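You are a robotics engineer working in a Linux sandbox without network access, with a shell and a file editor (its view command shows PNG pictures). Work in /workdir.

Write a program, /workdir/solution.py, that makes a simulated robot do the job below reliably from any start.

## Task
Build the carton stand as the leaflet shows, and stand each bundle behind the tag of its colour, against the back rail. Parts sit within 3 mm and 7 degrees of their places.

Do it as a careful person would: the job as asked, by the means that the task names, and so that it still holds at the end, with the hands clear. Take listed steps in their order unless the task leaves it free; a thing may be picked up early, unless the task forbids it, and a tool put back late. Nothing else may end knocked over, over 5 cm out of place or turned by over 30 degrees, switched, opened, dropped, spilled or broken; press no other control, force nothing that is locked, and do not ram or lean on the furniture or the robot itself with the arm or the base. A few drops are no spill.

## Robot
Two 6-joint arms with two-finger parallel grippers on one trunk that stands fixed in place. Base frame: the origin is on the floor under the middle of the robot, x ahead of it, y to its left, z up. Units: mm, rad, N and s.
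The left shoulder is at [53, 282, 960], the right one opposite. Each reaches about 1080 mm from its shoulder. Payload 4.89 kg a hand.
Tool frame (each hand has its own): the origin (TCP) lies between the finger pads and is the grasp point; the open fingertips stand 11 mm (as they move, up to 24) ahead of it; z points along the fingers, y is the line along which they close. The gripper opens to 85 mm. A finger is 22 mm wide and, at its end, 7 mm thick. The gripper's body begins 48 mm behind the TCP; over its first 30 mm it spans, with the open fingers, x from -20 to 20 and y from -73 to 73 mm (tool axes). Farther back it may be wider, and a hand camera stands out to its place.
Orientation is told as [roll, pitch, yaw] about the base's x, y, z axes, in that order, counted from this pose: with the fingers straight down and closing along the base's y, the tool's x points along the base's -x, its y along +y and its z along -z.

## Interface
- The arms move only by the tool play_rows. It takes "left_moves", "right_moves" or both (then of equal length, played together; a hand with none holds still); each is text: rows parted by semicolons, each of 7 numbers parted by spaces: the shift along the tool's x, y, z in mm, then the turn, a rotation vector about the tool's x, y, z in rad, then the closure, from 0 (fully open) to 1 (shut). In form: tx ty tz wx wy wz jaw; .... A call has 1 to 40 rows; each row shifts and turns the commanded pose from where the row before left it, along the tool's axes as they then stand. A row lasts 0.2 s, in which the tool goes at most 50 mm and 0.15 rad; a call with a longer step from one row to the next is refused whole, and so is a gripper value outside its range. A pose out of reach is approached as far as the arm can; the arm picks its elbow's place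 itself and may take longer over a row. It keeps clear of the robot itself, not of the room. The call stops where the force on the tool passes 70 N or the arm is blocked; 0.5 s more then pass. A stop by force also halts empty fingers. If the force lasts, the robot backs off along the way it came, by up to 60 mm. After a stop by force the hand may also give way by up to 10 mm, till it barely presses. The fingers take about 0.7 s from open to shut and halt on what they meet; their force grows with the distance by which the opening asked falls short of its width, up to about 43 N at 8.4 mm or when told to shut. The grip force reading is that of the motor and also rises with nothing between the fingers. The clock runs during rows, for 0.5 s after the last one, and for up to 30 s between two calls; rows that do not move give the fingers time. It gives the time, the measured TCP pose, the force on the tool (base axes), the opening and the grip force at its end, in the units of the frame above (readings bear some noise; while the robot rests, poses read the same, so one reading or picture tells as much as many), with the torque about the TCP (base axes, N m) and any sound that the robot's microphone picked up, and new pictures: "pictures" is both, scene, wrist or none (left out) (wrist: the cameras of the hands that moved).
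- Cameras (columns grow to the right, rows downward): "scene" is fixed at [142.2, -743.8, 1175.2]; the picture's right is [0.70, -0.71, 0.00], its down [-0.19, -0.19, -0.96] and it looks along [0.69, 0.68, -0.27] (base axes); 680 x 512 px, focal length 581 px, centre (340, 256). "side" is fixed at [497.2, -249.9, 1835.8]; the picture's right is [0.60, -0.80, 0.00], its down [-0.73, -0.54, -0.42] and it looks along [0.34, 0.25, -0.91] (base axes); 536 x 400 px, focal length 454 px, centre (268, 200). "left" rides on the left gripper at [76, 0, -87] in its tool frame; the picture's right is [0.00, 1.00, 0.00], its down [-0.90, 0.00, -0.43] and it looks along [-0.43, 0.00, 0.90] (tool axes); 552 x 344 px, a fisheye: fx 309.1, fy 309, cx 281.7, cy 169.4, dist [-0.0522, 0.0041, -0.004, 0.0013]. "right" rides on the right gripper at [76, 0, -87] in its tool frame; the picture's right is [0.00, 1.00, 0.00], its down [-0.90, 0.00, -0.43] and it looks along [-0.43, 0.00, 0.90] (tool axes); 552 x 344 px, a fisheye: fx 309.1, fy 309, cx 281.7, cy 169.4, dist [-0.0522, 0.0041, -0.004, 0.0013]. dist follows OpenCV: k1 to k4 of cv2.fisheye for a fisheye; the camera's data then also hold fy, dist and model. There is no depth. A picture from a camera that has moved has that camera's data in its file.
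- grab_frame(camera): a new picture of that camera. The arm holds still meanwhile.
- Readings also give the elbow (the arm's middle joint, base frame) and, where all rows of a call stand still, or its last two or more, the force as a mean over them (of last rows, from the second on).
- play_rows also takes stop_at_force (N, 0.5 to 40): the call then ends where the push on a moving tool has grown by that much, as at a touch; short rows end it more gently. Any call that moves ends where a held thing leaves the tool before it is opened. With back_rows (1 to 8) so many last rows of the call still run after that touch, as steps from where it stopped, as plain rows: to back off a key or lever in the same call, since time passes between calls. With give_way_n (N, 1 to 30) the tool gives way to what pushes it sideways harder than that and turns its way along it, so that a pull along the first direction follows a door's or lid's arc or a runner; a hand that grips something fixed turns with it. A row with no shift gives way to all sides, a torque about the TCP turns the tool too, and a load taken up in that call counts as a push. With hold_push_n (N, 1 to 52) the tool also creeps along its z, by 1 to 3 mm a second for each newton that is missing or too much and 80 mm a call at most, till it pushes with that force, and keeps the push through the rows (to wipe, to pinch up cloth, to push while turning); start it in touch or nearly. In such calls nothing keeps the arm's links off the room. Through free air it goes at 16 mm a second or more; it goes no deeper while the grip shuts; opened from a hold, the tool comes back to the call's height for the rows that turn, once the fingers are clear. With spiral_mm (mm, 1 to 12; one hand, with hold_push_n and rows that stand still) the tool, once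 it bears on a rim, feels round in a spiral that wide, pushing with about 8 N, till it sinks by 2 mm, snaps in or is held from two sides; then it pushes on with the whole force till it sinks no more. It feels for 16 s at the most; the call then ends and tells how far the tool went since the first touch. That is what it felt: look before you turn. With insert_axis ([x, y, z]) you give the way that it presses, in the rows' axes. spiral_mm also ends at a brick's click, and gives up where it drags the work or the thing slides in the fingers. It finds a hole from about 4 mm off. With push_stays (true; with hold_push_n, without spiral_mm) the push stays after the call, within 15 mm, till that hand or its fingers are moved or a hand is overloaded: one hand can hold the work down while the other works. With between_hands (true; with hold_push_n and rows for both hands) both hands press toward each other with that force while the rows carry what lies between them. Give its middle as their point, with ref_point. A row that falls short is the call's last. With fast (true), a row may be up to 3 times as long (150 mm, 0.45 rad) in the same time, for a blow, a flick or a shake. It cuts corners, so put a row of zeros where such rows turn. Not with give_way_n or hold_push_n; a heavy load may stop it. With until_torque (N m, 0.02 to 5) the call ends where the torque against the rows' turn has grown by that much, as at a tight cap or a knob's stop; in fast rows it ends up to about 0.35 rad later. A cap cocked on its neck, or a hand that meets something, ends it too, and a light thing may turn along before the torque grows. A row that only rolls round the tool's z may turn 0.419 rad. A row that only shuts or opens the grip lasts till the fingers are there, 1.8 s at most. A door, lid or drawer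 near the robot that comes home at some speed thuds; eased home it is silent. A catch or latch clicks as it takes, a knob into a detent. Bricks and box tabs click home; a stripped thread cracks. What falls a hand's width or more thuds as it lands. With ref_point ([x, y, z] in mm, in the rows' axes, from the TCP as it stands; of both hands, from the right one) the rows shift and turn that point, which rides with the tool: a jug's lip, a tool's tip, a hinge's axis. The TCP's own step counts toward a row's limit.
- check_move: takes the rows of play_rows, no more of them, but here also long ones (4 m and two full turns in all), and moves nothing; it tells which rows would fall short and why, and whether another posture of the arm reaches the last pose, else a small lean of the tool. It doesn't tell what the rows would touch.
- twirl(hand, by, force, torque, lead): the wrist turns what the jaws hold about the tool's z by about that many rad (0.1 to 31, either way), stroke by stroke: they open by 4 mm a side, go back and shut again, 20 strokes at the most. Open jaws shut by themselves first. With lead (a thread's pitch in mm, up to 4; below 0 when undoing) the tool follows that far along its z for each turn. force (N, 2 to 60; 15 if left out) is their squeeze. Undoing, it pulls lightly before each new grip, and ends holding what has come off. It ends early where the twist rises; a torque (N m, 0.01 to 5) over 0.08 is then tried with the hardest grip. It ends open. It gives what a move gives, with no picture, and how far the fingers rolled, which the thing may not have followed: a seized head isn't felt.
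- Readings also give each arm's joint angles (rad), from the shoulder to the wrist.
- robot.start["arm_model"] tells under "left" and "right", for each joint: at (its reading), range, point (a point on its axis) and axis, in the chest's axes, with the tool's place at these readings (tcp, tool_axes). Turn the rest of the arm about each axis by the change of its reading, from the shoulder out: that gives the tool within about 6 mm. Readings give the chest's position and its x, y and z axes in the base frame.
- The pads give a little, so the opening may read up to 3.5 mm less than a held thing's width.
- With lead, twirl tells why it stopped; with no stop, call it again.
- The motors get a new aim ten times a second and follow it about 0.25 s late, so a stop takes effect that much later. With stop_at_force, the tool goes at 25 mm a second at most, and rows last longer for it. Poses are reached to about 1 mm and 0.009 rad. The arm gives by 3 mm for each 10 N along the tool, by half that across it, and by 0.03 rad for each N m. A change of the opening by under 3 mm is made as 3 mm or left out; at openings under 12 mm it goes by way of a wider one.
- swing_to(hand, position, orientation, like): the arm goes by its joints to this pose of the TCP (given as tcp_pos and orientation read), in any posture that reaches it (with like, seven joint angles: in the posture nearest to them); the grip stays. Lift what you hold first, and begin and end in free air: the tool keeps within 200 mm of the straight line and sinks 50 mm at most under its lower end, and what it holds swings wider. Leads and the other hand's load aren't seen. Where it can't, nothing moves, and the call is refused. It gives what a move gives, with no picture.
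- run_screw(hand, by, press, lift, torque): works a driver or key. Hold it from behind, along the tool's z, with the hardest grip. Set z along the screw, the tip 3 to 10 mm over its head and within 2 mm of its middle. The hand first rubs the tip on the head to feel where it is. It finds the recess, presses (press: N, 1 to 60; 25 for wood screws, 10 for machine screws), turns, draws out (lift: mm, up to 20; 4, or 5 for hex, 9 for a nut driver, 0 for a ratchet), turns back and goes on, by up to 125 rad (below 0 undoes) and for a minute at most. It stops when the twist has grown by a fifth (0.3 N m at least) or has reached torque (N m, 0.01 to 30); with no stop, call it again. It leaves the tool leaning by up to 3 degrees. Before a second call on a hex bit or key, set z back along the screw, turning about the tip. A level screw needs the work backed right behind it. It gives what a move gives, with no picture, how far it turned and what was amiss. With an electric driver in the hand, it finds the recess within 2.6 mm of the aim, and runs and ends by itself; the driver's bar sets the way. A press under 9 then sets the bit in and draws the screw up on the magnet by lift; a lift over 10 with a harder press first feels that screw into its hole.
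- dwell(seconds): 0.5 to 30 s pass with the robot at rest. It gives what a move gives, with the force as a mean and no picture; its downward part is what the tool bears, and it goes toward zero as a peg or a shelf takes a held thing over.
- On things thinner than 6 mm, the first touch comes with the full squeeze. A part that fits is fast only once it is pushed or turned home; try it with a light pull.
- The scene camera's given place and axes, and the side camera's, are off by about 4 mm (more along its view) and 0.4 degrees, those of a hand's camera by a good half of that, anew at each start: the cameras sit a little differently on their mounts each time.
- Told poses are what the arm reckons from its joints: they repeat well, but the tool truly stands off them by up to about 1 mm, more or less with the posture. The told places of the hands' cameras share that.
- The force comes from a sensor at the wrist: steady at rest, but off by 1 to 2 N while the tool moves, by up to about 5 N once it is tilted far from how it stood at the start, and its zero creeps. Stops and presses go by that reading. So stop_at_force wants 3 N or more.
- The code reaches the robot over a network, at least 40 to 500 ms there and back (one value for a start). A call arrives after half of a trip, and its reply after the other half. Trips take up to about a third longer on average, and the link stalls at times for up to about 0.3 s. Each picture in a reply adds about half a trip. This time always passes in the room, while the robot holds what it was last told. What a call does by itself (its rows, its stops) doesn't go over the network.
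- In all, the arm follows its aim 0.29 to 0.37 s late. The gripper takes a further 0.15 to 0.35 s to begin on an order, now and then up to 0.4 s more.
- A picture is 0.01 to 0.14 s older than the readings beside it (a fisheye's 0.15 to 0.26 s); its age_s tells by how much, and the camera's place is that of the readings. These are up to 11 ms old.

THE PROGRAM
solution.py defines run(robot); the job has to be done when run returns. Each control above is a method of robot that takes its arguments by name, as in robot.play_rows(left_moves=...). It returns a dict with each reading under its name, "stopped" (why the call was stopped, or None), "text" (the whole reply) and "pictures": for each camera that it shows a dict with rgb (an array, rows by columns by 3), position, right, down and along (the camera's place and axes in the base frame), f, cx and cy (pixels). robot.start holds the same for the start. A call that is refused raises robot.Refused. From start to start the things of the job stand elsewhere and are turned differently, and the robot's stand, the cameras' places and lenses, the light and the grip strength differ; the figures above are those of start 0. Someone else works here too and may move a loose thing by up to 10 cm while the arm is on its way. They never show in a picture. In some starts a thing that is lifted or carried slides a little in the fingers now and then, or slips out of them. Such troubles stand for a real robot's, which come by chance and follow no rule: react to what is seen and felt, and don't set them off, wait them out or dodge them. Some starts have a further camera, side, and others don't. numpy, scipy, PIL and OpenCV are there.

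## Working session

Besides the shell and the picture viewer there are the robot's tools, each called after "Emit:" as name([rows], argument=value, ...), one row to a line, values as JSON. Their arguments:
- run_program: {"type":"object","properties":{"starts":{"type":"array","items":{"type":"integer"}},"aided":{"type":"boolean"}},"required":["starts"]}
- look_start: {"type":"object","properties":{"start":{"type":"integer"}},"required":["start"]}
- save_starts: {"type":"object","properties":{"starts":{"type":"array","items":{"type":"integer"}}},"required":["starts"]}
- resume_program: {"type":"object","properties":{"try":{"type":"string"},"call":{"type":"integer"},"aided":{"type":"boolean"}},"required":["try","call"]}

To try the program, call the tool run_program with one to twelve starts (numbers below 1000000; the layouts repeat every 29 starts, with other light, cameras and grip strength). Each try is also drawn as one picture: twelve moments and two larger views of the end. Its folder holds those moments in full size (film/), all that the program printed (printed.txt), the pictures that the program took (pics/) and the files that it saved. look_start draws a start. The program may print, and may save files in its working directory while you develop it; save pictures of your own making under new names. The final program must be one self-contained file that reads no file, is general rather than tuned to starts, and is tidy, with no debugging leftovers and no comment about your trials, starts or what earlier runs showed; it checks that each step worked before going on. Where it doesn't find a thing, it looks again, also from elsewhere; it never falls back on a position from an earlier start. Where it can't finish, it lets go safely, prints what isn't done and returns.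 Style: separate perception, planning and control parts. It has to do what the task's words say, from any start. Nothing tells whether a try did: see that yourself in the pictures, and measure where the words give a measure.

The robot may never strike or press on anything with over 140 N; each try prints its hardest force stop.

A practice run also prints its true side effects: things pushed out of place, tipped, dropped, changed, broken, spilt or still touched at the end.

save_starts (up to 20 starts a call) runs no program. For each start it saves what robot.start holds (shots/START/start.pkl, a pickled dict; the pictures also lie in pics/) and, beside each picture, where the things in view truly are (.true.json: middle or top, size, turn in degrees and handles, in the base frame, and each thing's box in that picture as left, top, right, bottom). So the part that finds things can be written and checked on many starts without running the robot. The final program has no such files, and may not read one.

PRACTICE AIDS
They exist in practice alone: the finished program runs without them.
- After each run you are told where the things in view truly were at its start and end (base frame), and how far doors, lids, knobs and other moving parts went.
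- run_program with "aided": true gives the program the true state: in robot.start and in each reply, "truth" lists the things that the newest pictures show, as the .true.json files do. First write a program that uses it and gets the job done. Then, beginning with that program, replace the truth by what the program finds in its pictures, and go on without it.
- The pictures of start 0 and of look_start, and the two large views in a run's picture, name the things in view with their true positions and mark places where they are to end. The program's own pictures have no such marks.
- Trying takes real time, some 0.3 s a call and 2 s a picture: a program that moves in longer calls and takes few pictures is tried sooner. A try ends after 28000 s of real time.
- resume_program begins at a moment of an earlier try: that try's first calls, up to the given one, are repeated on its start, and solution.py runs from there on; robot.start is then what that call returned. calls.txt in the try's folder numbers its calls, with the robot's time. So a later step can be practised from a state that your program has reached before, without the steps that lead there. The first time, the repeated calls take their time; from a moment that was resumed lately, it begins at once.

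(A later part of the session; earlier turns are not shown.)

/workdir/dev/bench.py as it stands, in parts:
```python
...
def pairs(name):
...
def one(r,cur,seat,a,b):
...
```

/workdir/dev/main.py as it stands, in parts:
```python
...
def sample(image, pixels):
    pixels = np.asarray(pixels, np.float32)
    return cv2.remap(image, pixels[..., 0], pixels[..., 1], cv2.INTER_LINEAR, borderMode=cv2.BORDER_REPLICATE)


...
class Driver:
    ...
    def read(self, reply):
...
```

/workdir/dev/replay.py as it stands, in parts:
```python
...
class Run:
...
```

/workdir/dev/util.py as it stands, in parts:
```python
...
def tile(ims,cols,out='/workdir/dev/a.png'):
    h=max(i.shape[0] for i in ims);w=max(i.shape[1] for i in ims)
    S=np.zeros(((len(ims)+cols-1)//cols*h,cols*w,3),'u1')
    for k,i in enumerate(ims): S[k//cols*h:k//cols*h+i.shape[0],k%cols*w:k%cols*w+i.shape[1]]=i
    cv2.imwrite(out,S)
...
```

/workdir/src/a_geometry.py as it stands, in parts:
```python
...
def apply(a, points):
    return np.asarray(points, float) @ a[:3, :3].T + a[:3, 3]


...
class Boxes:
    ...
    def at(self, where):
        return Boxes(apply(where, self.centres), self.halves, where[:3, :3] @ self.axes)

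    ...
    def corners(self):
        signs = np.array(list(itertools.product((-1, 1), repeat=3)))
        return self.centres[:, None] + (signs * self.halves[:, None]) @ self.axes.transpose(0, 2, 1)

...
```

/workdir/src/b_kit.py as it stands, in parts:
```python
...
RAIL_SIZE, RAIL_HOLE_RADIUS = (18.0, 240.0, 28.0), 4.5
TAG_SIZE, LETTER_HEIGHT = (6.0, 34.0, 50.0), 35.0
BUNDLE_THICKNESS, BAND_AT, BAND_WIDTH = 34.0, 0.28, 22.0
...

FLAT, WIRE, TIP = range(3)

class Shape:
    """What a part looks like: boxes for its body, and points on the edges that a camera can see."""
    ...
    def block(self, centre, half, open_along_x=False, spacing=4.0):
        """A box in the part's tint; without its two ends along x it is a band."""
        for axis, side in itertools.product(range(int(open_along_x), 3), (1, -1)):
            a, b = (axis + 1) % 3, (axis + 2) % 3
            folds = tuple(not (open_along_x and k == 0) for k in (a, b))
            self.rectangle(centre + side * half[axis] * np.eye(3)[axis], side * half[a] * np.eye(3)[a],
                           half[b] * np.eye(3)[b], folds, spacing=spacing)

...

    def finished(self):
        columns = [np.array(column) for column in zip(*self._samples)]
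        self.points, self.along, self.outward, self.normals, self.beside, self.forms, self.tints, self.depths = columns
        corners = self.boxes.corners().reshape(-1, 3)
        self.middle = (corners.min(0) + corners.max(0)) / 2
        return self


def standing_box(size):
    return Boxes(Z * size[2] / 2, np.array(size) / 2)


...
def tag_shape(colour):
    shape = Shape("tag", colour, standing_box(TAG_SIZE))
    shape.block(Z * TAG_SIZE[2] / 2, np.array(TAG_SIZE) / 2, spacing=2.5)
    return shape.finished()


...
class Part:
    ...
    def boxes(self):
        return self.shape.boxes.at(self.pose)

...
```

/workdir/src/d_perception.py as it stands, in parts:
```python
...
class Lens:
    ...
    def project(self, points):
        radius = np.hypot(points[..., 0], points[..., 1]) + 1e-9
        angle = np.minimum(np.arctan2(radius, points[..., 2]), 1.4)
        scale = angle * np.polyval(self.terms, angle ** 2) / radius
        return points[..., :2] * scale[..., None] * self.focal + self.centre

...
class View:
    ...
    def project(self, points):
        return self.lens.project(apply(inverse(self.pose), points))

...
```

```bash
cd /workdir && cat src/a_geometry.py src/b_kit.py src/c_robot.py src/d_perception.py > dev/main.py && cd dev && export OMP_NUM_THREADS=1 && python bench.py hand 011_start0 011_start1 011_start2 011_start3 011_start4 011_start5 | cut -c1-110; grep -h "stopped in\|left the tool" ../runs/011_start*/printed.txt | grep -v "changed by as much" | cut -c1-260
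```

```text
0 46 hoop 5        r [-0.  -0.2 -0.5  0.  -0.2 -0. ] ['1.00/253 0.94/142'] 1 0.2s
0 64 hoop 4        r [-0.5 -0.6 -0.5 -0.2 -0.   0.1] ['0.97/355 0.94/126'] 1 0.2s
0 80 hoop 4        r [ 0.5 -0.2  0.4 -0.   0.   0.1] ['1.00/363 0.92/140'] 1 0.2s
0 98 hoop 2        l [ 1.3 -0.6 -0.4 -0.   0.   0. ] ['0.99/503 0.78/128', '0.99/500 0.95/130'] 2 0.4s
0 121 hoop 1        l [0.9 0.1 0.4 0.3 0.  0.1] ['0.98/595 0.95/138'] 1 0.3s
0 138 hoop 3        l [ 0.8 -0.3 -0.2  0.2 -0.1  0.2] ['0.99/579 0.97/146'] 1 0.3s
0 156 back rail     r [ 0.4  0.7  1.5  0.3 -0.  -0. ] ['0.99/548 0.97/124'] 1 0.3s
0 187 green tag     l [ 0.2 -0.3 -0.   0.2 -0.   0. ] ['0.89/814 0.91/93', '0.89/814 0.92/93', '0.89/814 0.93/
0 204 blue tag      l [-0.5 -0.8  0.2 -0.2  0.   0. ] ['0.93/766 0.88/92', '0.93/770 0.89/91', '0.93/770 0.88/
0 221 orange tag    r [ 1.  -0.3  0.1 -0.2  0.   0.1] ['0.88/820 0.73/92', '0.92/830 0.87/92', '0.92/825 0.83/
0 238 red tag       l [ 0.4 -0.9 -0.3  0.1  0.  -0. ] ['0.92/513 0.89/93', '0.92/515 0.91/93', '0.92/516 0.91/
0 255 orange bundle r [ 0.5  0.4  0.1  0.2  0.1 -0. ] ['0.96/741 1.00/208'] 1 0.3s
0 272 red bundle    r [ 0.4  0.3  0.8  0.2 -0.  -0.2] ['0.88/651 1.00/156'] 1 0.4s
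0 290 green bundle  r [ 0.7 -0.2  0.2 -0.1  0.   0.1] ['0.94/698 1.00/180'] 1 0.4s
0 307 blue bundle   r [ 0.4  0.   0.3 -0.1  0.1  0. ] ['0.91/584 0.99/192'] 1 0.4s
1 46 hoop 4        r [ 0.4 -0.2 -0.5 -0.2 -0.1 -0. ] ['1.00/252 0.92/143'] 1 0.2s
1 64 hoop 5        r [ 0.3 -0.2 -0.3 -0.2 -0.1  0.1] ['0.99/369 0.97/148'] 1 0.2s
1 82 hoop 3        l [ 0.1 -0.3 -0.6 -0.2  0.2 -0.1] ['1.00/509 0.95/138'] 1 0.2s
1 99 hoop 2        l [ 0.2 -0.1 -0.2  0.   0.2 -0. ] ['1.00/592 0.89/131'] 1 0.3s
1 115 hoop 1        l [-0.2 -0.3 -0.2 -0.1  0.1  0. ] ['0.99/695 0.93/136'] 1 0.3s
1 126 hoop 1        l [-0.1 -0.5 -0.5 -0.1 -0.   0. ] ['0.98/602 0.90/138'] 1 0.3s
1 144 back rail     r [-0.8 -0.4  0.2 -0.2 -0.1 -0.1] ['0.97/518 1.00/101'] 1 0.3s
1 161 green tag     r [-0.4 -1.2 -0.8 -0.1 -0.3 -0.1] ['0.96/597 0.71/90', '0.96/598 0.70/90', '0.96/597 0.70/
1 178 blue tag      l [-0.3 -0.8 -0.2 -0.  -0.2  0.1] ['0.89/759 0.94/89', '0.90/758 0.93/89', '0.90/756 0.92/
1 195 orange tag    l [-0.3 -0.4 -0.2 -0.1 -0.2  0. ] ['0.91/704 0.93/90'] 1 0.3s
1 212 red tag       l [ 0.  -0.3  0.2  0.1  0.  -0. ] ['0.92/437 0.94/88'] 1 0.3s
1 229 orange bundle r [ 0.3 -0.1  0.3 -0.1  0.   0. ] ['0.94/711 1.00/188'] 1 0.3s
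1 245 red bundle    r [ 0.2 -0.  -0.1 -0.   0.  -0.2] ['0.92/838 1.00/125'] 1 0.3s
1 263 green bundle  r [ 0.4 -0.   0.5 -0.2 -0.1 -0. ] ['0.97/605 1.00/188'] 1 0.4s
1 273 green bundle  r [ 0.5 -0.1  0.4 -0.1 -0.1  0. ] ['0.97/602 1.00/188'] 1 0.4s
1 283 green bundle  r [ 0.5 -0.1  0.6 -0.1 -0.1  0. ] ['0.97/604 1.00/185'] 1 0.4s
1 293 green bundle  r [ 0.3 -0.   0.6 -0.1 -0.   0. ] ['0.97/600 1.00/188'] 1 0.4s
2 46 hoop 5        r [-0.3  0.1 -0.7 -0.4 -0.2 -0. ] ['1.00/262 0.93/150'] 1 0.2s
2 64 hoop 3        r [-0.4  0.2 -0.5 -0.4 -0.1  0. ] ['0.99/367 0.92/143'] 1 0.2s
2 80 hoop 3        r [ 0.2 -0.1  0.2 -0.5  0.1  0. ] ['1.00/333 0.85/121'] 1 0.2s
2 95 hoop 3        r [-0.2 -0.1 -0.  -0.8  0.2 -0. ] ['1.00/330 0.87/122'] 1 0.2s
2 113 hoop 2        l [ 0.3 -0.4 -0.7 -0.1  0.1  0. ] ['1.00/509 0.95/133'] 1 0.3s
2 129 hoop 1        l [ 0.4 -0.2  0.2 -0.5 -0.  -0.1] ['1.00/633 0.86/140'] 1 0.3s
2 146 hoop 4        l [-0.1 -0.4 -0.4 -0.3  0.1 -0. ] ['0.98/624 0.84/134', '0.98/625 0.84/134', '0.98/626 0.5
2 161 hoop 4        l [-0.   0.   3.4 -0.3  0.1 -0. ] ['0.98/629 0.52/130', '0.98/632 0.90/134'] 2 0.4s
2 179 back rail     r [-0.  -0.2 -0.1  0.2  0.  -0.1] ['0.96/672 0.99/156'] 1 0.3s
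2 195 green tag     l [ 0.2 -0.6  0.5  0.1  0.1  0. ] ['0.92/859 0.93/91'] 1 0.3s
2 212 blue tag      l [ 0.1 -0.7 -0.5 -0.  -0.1  0.1] ['0.87/757 0.90/69', '0.90/760 0.88/69', '0.91/760 0.88/
2 229 orange tag    l [-0.2 -0.5 -0.4 -0.1 -0.1  0.1] ['0.92/715 0.93/70'] 1 0.3s
2 265 red tag       l [-0.1 -0.3 -0.2 -0.   0.   0. ] ['0.93/502 0.93/89'] 1 0.3s
2 295 red tag       r [-0.2 -0.8 -1.1 -0.  -0.1  0. ] ['0.92/798 0.90/92', '0.94/795 0.81/93', '0.94/796 0.83/
2 311 orange bundle r [ 0.3  0.6 -2.6  0.1  0.   0.2] ['0.90/653 1.00/182'] 1 0.3s
2 328 red bundle    r [ 0.3  0.   0.3 -0.2  0.  -0.1] ['0.91/633 0.99/178'] 1 0.3s
2 346 green bundle  r [ 0.9 -0.   0.4 -0.1 -0.3  0. ] ['0.95/698 1.00/178'] 1 0.4s
2 363 blue bundle   r [ 0.8  0.1  0.8 -0.4 -0.1 -0. ] ['0.91/478 1.00/192'] 1 0.4s
2 379 red bundle    r [-0.  -0.1 -0.2 -0.4 -0.2 -0.1] ['0.90/644 1.00/217'] 1 0.4s
3 45 hoop 5        l [ 0.4  0.1  0.1 -0.3  0.1 -0.1] ['1.00/217 0.98/133'] 1 0.2s
3 62 hoop 5        l [-0.1 -0.3 -0.3 -0.2  0.1  0.2] ['1.00/215 0.95/138'] 1 0.2s
4 46 hoop 4        r [ 0.   0.1 -0.4 -0.2 -0.1  0.1] ['1.00/253 0.95/141'] 1 0.2s
4 62 hoop 4        r [  0.6 -19.9   3.3 -14.4  -0.4  -0.3] ['0.99/317 0.40/129', '1.00/333 0.97/121'] 2 0.3s
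4 66 hoop 4        r [-0.4 -0.2 -0.4 -0.2  0.3  0. ] ['1.00/261 0.92/143'] 1 0.2s
4 84 hoop 5        r [ 0.1  0.3 -0.1  0.2 -0.1 -0.1] ['0.98/350 0.97/130'] 1 0.3s
4 102 hoop 2        l [-0.  -0.1  0.3 -0.   0.2 -0.2] ['1.00/513 0.97/131'] 1 0.3s
4 119 hoop 3        l [ 0.3 -0.4 -0.3 -0.   0.1  0. ] ['1.00/615 0.97/146'] 1 0.3s
4 136 hoop 3        r [ 0.1  0.6  0.4  0.5 -0.1 -0.1] ['0.99/518 0.98/144'] 1 0.3s
4 154 hoop 1        l [ 0.1 -0.1 -0.4  0.1  0.   0. ] ['0.99/585 0.94/147'] 1 0.3s
4 172 back rail     r [-0.1  0.2  0.  -0.2 -0.1  0. ] ['0.97/387 0.91/151'] 1 0.3s
5 45 hoop 5        r [-0.1  0.1 -0.3 -0.2 -0.1 -0.2] ['1.00/254 0.94/145'] 1 0.2s
5 63 hoop 4        l [ 0.1  0.1 -0.1 -0.2 -0.   0. ] ['0.99/437 0.99/147'] 1 0.3s
5 80 hoop 2        l [ 0.2 -0.1 -0.5 -0.3  0.  -0.1] ['1.00/528 0.93/136'] 1 0.3s
5 96 hoop 3        l [ 0.2 -0.1  0.2  0.   0.1 -0. ] ['0.99/682 0.96/134'] 1 0.3s
5 113 hoop 1        l [ 0.2 -0.2 -0.8 -0.2  0.  -0.1] ['0.98/597 0.90/138'] 1 0.3s
5 128 hoop 1        l [-0.1  0.2 -3.7 -0.1 -0.2 -0. ] ['0.98/597 0.50/135', '0.98/597 0.89/138'] 2 0.4s
5 146 back rail     r [ 0.1  0.6  0.4  0.4 -0.  -0. ] ['0.93/553 0.99/145'] 1 0.3s
5 163 green tag     l [ 0.3 -0.5  0.3  0.   0.4  0. ] ['0.90/736 0.84/90', '0.90/735 0.85/92', '0.90/736 0.86/
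5 180 blue tag      l [ 0.1 -0.7  0.3  0.   0.4 -0. ] ['0.92/726 0.92/92'] 1 0.3s
5 197 orange tag    r [-0.4 -0.2 -0.6 -0.2 -0.1 -0.1] ['0.88/787 0.89/93', '0.88/785 0.89/92', '0.88/784 0.90/
5 214 red tag       l [ 0.4 -0.3 -0.3  0.   0.   0. ] ['0.96/438 0.91/88'] 1 0.3s
5 231 orange bundle r [ 0.1 -0.3  0.  -0.1 -0.  -0. ] ['0.94/690 0.99/185'] 1 0.4s
5 248 red bundle    r [ 0.1 -0.  -0.1 -0.   0.1 -0.2] ['0.94/708 0.99/193'] 1 0.4s
5 266 green bundle  r [ 0.8 -0.1  0.1 -0.3 -0.1 -0.1] ['0.98/591 1.00/188'] 1 0.4s
5 276 green bundle  r [ 0.7 -0.1  0.  -0.3 -0.2 -0.1] ['0.98/594 1.00/189'] 1 0.4s
5 286 green bundle  r [ 1.  -0.2  0.1 -0.3 -0.3 -0.1] ['0.98/597 1.00/191'] 1 0.4s
5 296 green bundle  r [ 0.8  0.1 -0.  -0.2 -0.2 -0.1] ['0.97/586 1.00/190'] 1 0.4s
5 306 green bundle  r [ 0.8  0.1 -0.1 -0.2 -0.2 -0.1] ['0.98/603 1.00/190'] 1 0.4s
[106   243s]    play left 3 {'hold_push_n': 10, 'spiral_mm': 4, 'insert_axis': [0.5003474302699142, -0.0017316482893315575, 0.8658229902332782]} at [917.3 -84.2 854.2] err [  0.5   -4.   -20.5    0.76  -0.25  -2.2 ] F [-0.3 -0.2  1.2] gap 5.9 41.2 stopped in r
[241   518s]    LOST in play left 8 at [738.8 216.1 847.3] gap 0.0 : [306.1, -445.0, 1305.9] | left joints allow a turn about the tool's z of: [1.396, -4.538] | chest position: [-0.0, -0.0, 959.9] | chest axes: [[1.0, 0.0, 0.0], [0.0, 1.0, 0.0], [0.0, 0.0, 1.0
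[ 81   160s]    LOST in play left 13 at [820.5  52.5 886.2] gap 0.0 .9, 1263.0] | left joints allow a turn about the tool's z of: [3.316, -2.618] | chest position: [-0.2, -0.1, 960.1] | chest axes: [[1.0, -0.0001, 0.0], [0.0001, 1.0, 0.0001], [0.0, -0.0001, 1.
[180   387s]    play right 3 {'hold_push_n': 10, 'spiral_mm': 4, 'insert_axis': [-0.32593446373469487, -0.27033705060323865, 0.9059164445030892]} at [ 998.4 -147.6  824.4] err [-1.5   1.1  -8.3   0.15  0.24 -0.21] F [ 1.  -0.1  1.4] gap 17.9 27.8 stopped in ro
```

```bash
cd /workdir && awk '/^\[25[0-9]|^\[26[0-9]|^\[27[0-4]/' runs/011_start1/printed.txt | grep -v " fit " | cut -c1-250; grep -v " fit \| play \|PART" runs/011_start1/printed.txt | tail -22 | cut -c1-200
```

```text
[250   608s]    play right 8  at [ 845.2 -197.5  963.7] err [-0.2  0.1 -0.5  0.   0.   0. ] F [ 0.2 -0.9 -0.6] gap 39.1 0.0  
[252   608s] SEAT red bundle [-0.24  0.06  0.9  -0.24  0.24  0.26] base [ 834.5  -120.17  779.31    0.      0.      0.06]
[252   608s] PLAN green bundle  right cost  2.8 site [ 0.  0. 87.] w34 tilt 10 roll   -6/  17 str 623/762 room 9.0/9.0 open 52/52 lean 0 cpu 34
[253   613s]    play right 13  at [ 813.2 -361.2  905.5] err [-0.13 -0.05 -0.   -0.06 -0.08  0.15] F [ 0.2  0.  -0.5] gap 39.1 0.0  
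[254   615s]    play right 3  at [ 813.2 -361.3  905.6] err [-0.08 -0.13  0.1  -0.03 -0.05  0.09] F [ 0.7  0.2 -0.9] gap 52.1 0.0  
[256   618s]    play right 12 {'stop_at_force': 6} at [ 822.6 -360.7  856.4] err [ 0.42  0.46  0.14 -0.06 -0.08  0.08] F [-0.2 -0.2 -0.9] gap 52.1 0.0  
[257   620s]    play right 3  at [ 822.5 -360.8  856.6] err [ 0.32  0.36  0.34  0.   -0.2   0.09] F [-1.1 -0.6  3. ] gap 33.6 24.0  
[258   623s]    play right 6  at [ 821.9 -361.1  875.7] err [-0.28  0.06 -0.56 -0.06 -0.08  0.08] F [ 0.4 -0.8 -1.6] gap 33.6 24.3  
[258   623s] PUT  green bundle  right cost  2.9 site [ 0.  0. 87.] w33 tilt 10 roll   -6/  17 str 626/762 room 8.6/8.6 open 51/51 lean 0 cpu 34
[259   627s]    play left 16  at [ 500.   336.1 1036.8] err [ 0.    0.1  -0.51 -0.11  0.11 -0.17] F [-0.2 -0.3 -0.3] gap 24.0 0.0  
[260   634s]    play right 28  at [873.4 -41.9 958.5] err [ 0.28 -0.13 -0.1   0.23 -0.17 -0.11] F [-0.5  0.3 -0.4] gap 33.6 23.9  
[261   639s]    play left 20  at [890.5  98.5 974.2] err [ 0.18 -0.05  0.51  0.1  -0.02 -0.02] F [-1.   1.9  0.8] gap 24.0 0.1  
[263   639s] TROUBLE the green bundle was not seen over the base
[264   645s]    play left 21  at [715.8  45.9 990.3] err [ 0.01  0.03  0.72 -0.08  0.22 -0.02] F [-0.6  0.6  0.5] gap 24.0 0.0  
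[266   648s]    play left 8  at [ 737.3  160.1 1022.3] err [ 0.25  0.27  0.09 -0.   -0.13 -0.11] F [-1.4 -1.  -0.6] gap 24.0 0.0  
[268   651s]    play left 7  at [596.3 160.3 996.4] err [-0.18  0.47 -0.07 -0.15  0.09  0.2 ] F [-1.2 -0.7 -0.3] gap 24.0 0.0  
[269   651s] PART base [ 834.42 -120.    779.31    0.     -0.     -0.01]
[269   651s] PART hoop 1 [859.6  -16.35 758.62  -0.2    0.19  -0.13]
[269   651s] PART hoop 2 [859.46 -68.38 758.68  -0.25  -0.16   0.51]
[269   651s] PART hoop 3 [ 859.69 -120.34  758.93   -0.25   -0.03    0.41]
[269   651s] PART hoop 4 [ 859.93 -224.11  758.64   -0.09   -0.07    0.1 ]
[269   651s] PART hoop 5 [ 859.66 -172.37  758.46   -0.25   -0.09   -0.13]
[269   651s] PART back rail [ 946.17 -120.45  779.32   -0.11   -0.41    0.15]
[269   651s] PART green tag [728.37 -42.15 758.78   1.11  -0.43  -0.56]
[269   651s] PART blue tag [728.64 -94.19 758.82  -0.42  -0.33   0.06]
[269   651s] PART orange tag [ 728.81 -145.55  758.78   -0.12   -0.1     0.86]
[269   651s] PART red tag [ 728.78 -197.79  758.21    0.12    0.15    0.95]
[269   651s] PART green bundle [875.39 -41.77 859.21   0.23  -0.11  -0.05]
[269   651s] PART blue bundle [ 824.43 -493.    757.31   -0.      0.     -0.27]
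[269   651s] PART orange bundle [ 855.47 -146.4   779.91   -0.02    0.02    0.14]
[269   651s] PART red bundle [ 844.67 -197.94  780.2    -0.24    0.24    0.25]
[269   651s] PUT  green bundle  right cost  2.9 site [ 0.  0. 87.] w33 tilt 10 roll   17/  17 str 780/762 room 8.6/8.6 open 51/51 lean 0 cpu 35
[270   653s]    play right 2  at [873.9 -41.1 958.7] err [ 0.76  0.55  0.1  -0.23  0.17 -0.01] F [-0.6 -0.9 -0.8] gap 33.6 23.7  
[271   659s]    play left 23  at [890.   98.  974.5] err [-0.37 -0.76  0.62 -0.31 -0.11 -0.14] F [-1.   1.4  0.2] gap 24.0 0.0  
[273   659s] TROUBLE the green bundle was not seen over the base
[274   666s]    play left 21  at [715.8  45.9 989.6] err [ 0.09 -0.14  0.02 -0.3  -0.18 -0.08] F [-0.8  0.9  0.4] gap 24.0 0.1  
[218   518s] SEAT red tag [ 0.38  0.19 -1.09  0.12  0.15  0.96] base [ 834.81 -120.67  779.31    0.     -0.      0.03]
[218   518s] PLAN orange bundle right cost  2.7 site [  0.   0. 109.] w34 tilt  0 roll   -1/  10 str 682/753 room 9.0/9.0 open 52/52 lean 0 cpu 28
[224   542s] PUT  orange bundle right cost  2.7 site [  1.   0. 109.] w33 tilt  0 roll   -1/  10 str 689/754 room 8.8/8.8 open 51/51 lean 0 cpu 28
[236   569s] SEAT orange bundle [ 0.55 -0.4   0.61 -0.02  0.02  0.15] base [ 834.64 -120.07  779.31    0.      0.      0.11]
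[236   569s] PLAN red bundle    right cost  8.9 site [  0.   0. 123.] w34 tilt  0 roll  -11/   6 str 675/732 room 9.0/1.6 open 52/39 lean 0 cpu 33
[242   588s] PUT  red bundle    right cost 17.2 site [ -0.   0. 123.] w33 tilt  0 roll  -11/   6 str 681/732 room 1.4/1.4 open 38/38 lean 0 cpu 33
[252   608s] SEAT red bundle [-0.24  0.06  0.9  -0.24  0.24  0.26] base [ 834.5  -120.17  779.31    0.      0.      0.06]
[252   608s] PLAN green bundle  right cost  2.8 site [ 0.  0. 87.] w34 tilt 10 roll   -6/  17 str 623/762 room 9.0/9.0 open 52/52 lean 0 cpu 34
[258   623s] PUT  green bundle  right cost  2.9 site [ 0.  0. 87.] w33 tilt 10 roll   -6/  17 str 626/762 room 8.6/8.6 open 51/51 lean 0 cpu 34
[263   639s] TROUBLE the green bundle was not seen over the base
Looking again: the green bundle was not seen over the base
[269   651s] PUT  green bundle  right cost  2.9 site [ 0.  0. 87.] w33 tilt 10 roll   17/  17 str 780/762 room 8.6/8.6 open 51/51 lean 0 cpu 35
[273   659s] TROUBLE the green bundle was not seen over the base
Looking again: the green bundle was not seen over the base
[279   672s] PUT  green bundle  right cost  2.9 site [ 0.  0. 87.] w33 tilt 10 roll   17/  17 str 783/762 room 8.6/8.6 open 51/51 lean 0 cpu 37
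[283   679s] TROUBLE the green bundle was not seen over the base
Looking again: the green bundle was not seen over the base
[289   692s] PUT  green bundle  right cost  2.9 site [ 0.  0. 87.] w33 tilt 10 roll   17/  17 str 780/762 room 8.6/8.6 open 51/51 lean 0 cpu 38
[293   700s] TROUBLE the green bundle was not seen over the base
Looking again: the green bundle was not seen over the base
Stopped: the green bundle was not seen over the base
[293   700s] END cpu 38
```

```bash
cd /workdir/dev && cat > t4.py <<'E'
from bench import *
ims=[]
for arg in sys.argv[1:]:
  name,n=arg.split(':');r=Run(name)
  for cur,seat,a,b,old in pairs(name):
    if b==int(n):
        sc,p,w,vs,d,log=one(r,cur,seat,a,b)
        for v in vs:
            c=v.project(apply(w,[0,0,14]));R=44;s=5
            M=np.float32([[s,0,-(c[0]-R)*s],[0,s,-(c[1]-R)*s]])
            im=cv2.warpAffine(np.clip(v.rgb*1.4,0,255).astype('u1'),M,(2*R*s,2*R*s),flags=cv2.INTER_CUBIC)[...,::-1].copy()
            for q in v.project(p.shape.boxes.at(w).corners()[0]):
                cv2.circle(im,tuple(np.round((q-c+R)*s).astype(int)),2,(0,255,255),-1)
            ims.append(im)
tile(ims,4)
E
OMP_NUM_THREADS=1 python t4.py 011_start1:161 011_start0:221 011_start5:163 011_start2:212
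```

```text
(no output)
```

View /workdir/dev/a.png

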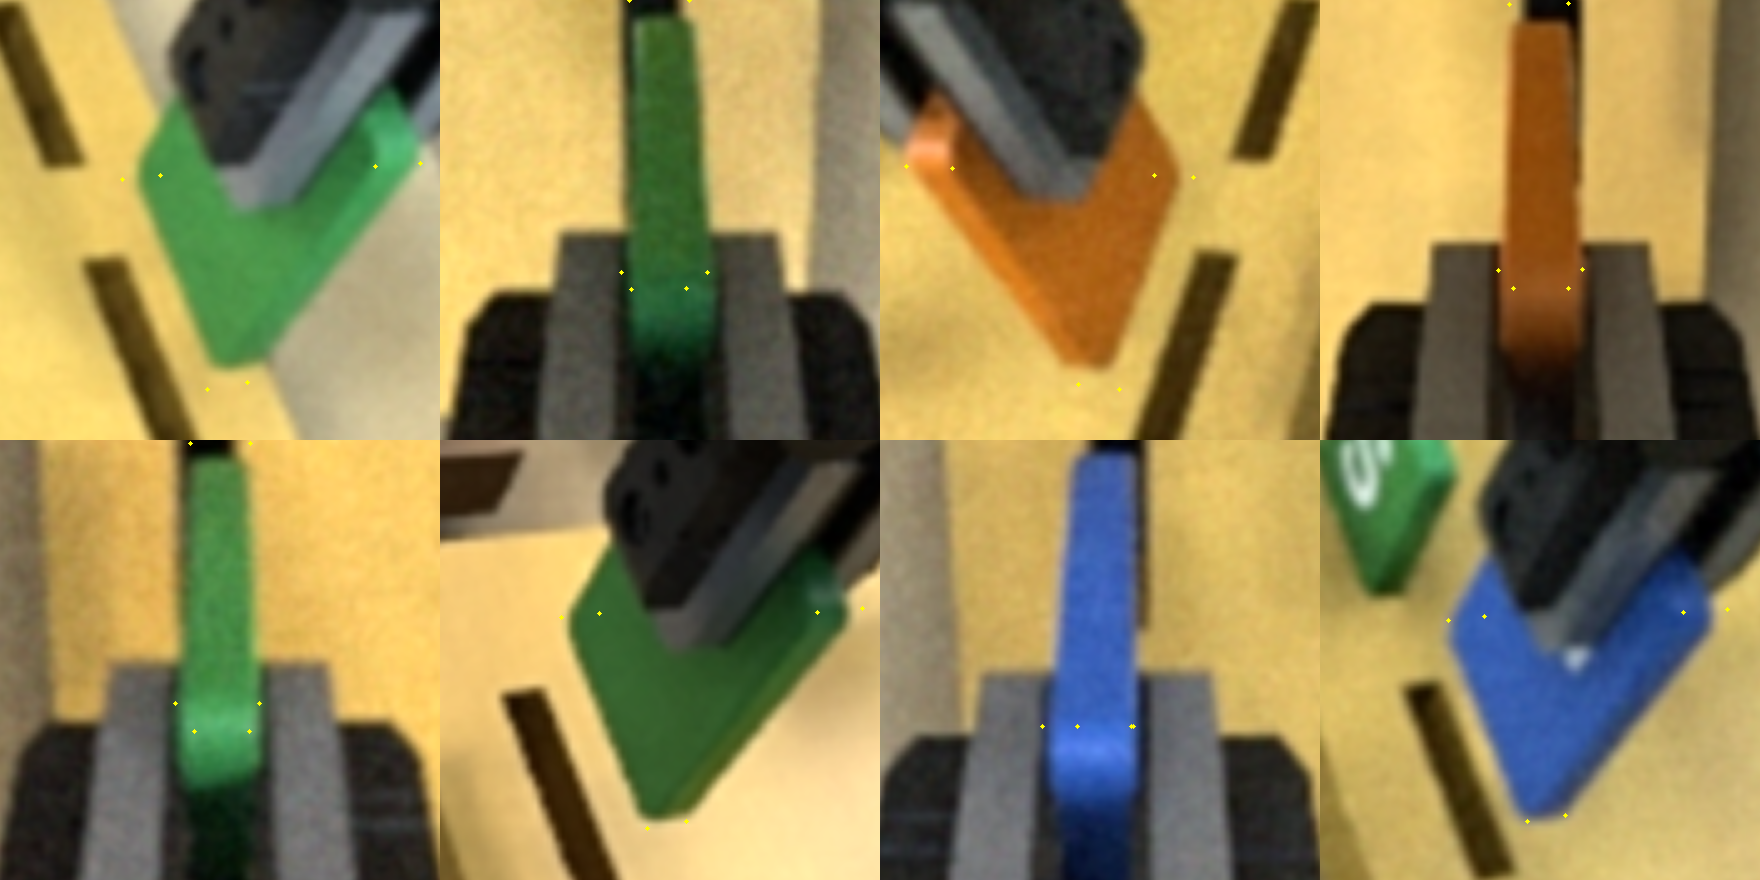

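```bash
cd /workdir && python - <<'E'
import re
p='src/b_kit.py';s=open(p).read()
s=s.replace("TAG_SIZE, LETTER_HEIGHT = (6.0, 34.0, 50.0), 35.0","TAG_SIZE, TAG_ROUNDING, LETTER_HEIGHT = (6.0, 34.0, 50.0), 3.0, 35.0")
s=s.replace('''    def finished(self):
        columns =''','''    def round_off(self, is_corner):
        self._samples = [sample for sample in self._samples if not is_corner(sample[0])]

    def finished(self):
        columns =''')
s=s.replace('''    shape = Shape("tag", colour, standing_box(TAG_SIZE))
    shape.block(Z * TAG_SIZE[2] / 2, np.array(TAG_SIZE) / 2, spacing=2.5)
''','''    shape, half = Shape("tag", colour, standing_box(TAG_SIZE)), np.array(TAG_SIZE) / 2
    shape.block(Z * half[2], half - BEVEL, spacing=2.0)
    shape.round_off(lambda point: (abs(point - Z * half[2]) > half - TAG_ROUNDING)[1:].all())
''').replace("FLAT, WIRE, TIP = range(3)","BEVEL=0.0\nFLAT, WIRE, TIP = range(3)")
open(p,'w').write(s)
E
export OMP_NUM_THREADS=1
for b in 0.0 0.25; do sed -i "s/^BEVEL=.*/BEVEL=$b/" src/b_kit.py; cat src/[a-d]_*.py > dev/main.py; (cd dev; echo B $b; python bench.py hand 011_start0 011_start1 011_start5 | grep tag | cut -c1-80); done
```

```text
B 0.0
0 187 green tag     l [ 0.1 -0.5  0.1  0.1  0.1 -0. ] ['0.89/815 0.99/97'] 1 0.4
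0 204 blue tag      l [-0.5 -0.9  0.  -0.2  0.   0. ] ['0.93/771 1.00/93'] 1 0.4
0 221 orange tag    r [ 0.8 -0.4  0.4 -0.3  0.1  0. ] ['0.87/820 0.99/93'] 1 0.4
0 238 red tag       l [ 0.4 -0.9 -0.2  0.1 -0.  -0. ] ['0.93/521 1.00/99'] 1 0.3
1 161 green tag     r [-0.4 -1.2 -0.2 -0.1 -0.3 -0.1] ['0.96/598 0.95/94'] 1 0.3
1 178 blue tag      l [-0.3 -1.   0.1 -0.1 -0.2  0. ] ['0.90/765 0.99/93'] 1 0.3
1 195 orange tag    l [-0.3 -0.5 -0.  -0.2 -0.1  0. ] ['0.91/711 1.00/91'] 1 0.3
1 212 red tag       l [ 0.  -0.4  0.2  0.1  0.  -0. ] ['0.92/440 0.99/90'] 1 0.3
5 163 green tag     l [ 0.2 -0.7  0.6  0.   0.5 -0. ] ['0.90/737 0.96/92'] 1 0.4
5 180 blue tag      l [ 0.1 -0.8  0.3  0.   0.4 -0. ] ['0.92/728 1.00/96'] 1 0.4
5 197 orange tag    r [-0.5 -0.1 -0.2 -0.1 -0.  -0. ] ['0.88/786 0.98/94'] 1 0.4
5 214 red tag       l [ 0.3 -0.5  0.4 -0.1  0.  -0. ] ['0.96/441 0.97/89'] 1 0.3
B 0.25
0 187 green tag     l [ 0.1 -0.5 -0.   0.2  0.1  0. ] ['0.89/814 1.00/97'] 1 0.3
0 204 blue tag      l [-0.5 -0.9 -0.3 -0.2  0.   0. ] ['0.93/770 1.00/94'] 1 0.4
0 221 orange tag    r [ 1.  -0.2  0.4 -0.4 -0.1  0. ] ['0.88/821 0.98/93'] 1 0.4
0 238 red tag       l [ 0.4 -0.9 -0.4  0.1 -0.  -0. ] ['0.93/521 1.00/99'] 1 0.3
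1 161 green tag     r [-0.5 -1.  -0.  -0.1 -0.2 -0. ] ['0.96/597 0.97/91'] 1 0.3
1 178 blue tag      l [-0.4 -1.2 -0.2 -0.1 -0.2  0. ] ['0.91/766 1.00/93'] 1 0.4
1 195 orange tag    l [-0.4 -0.7 -0.4 -0.2 -0.1  0. ] ['0.92/705 1.00/91'] 1 0.4
1 212 red tag       l [-0.  -0.5  0.1  0.1  0.1  0. ] ['0.92/439 1.00/90'] 1 0.3
5 163 green tag     l [ 0.2 -1.   0.4  0.   0.5 -0. ] ['0.90/737 1.00/93'] 1 0.3
5 180 blue tag      l [ 0.1 -0.8 -0.   0.1  0.3 -0. ] ['0.93/729 1.00/96'] 1 0.4
5 197 orange tag    r [-0.7  0.1 -0.1 -0.1  0.1 -0. ] ['0.88/789 0.98/92'] 1 0.4
5 214 red tag       l [ 0.2 -0.6  0.   0.   0.  -0. ] ['0.97/441 1.00/89'] 1 0.3
```

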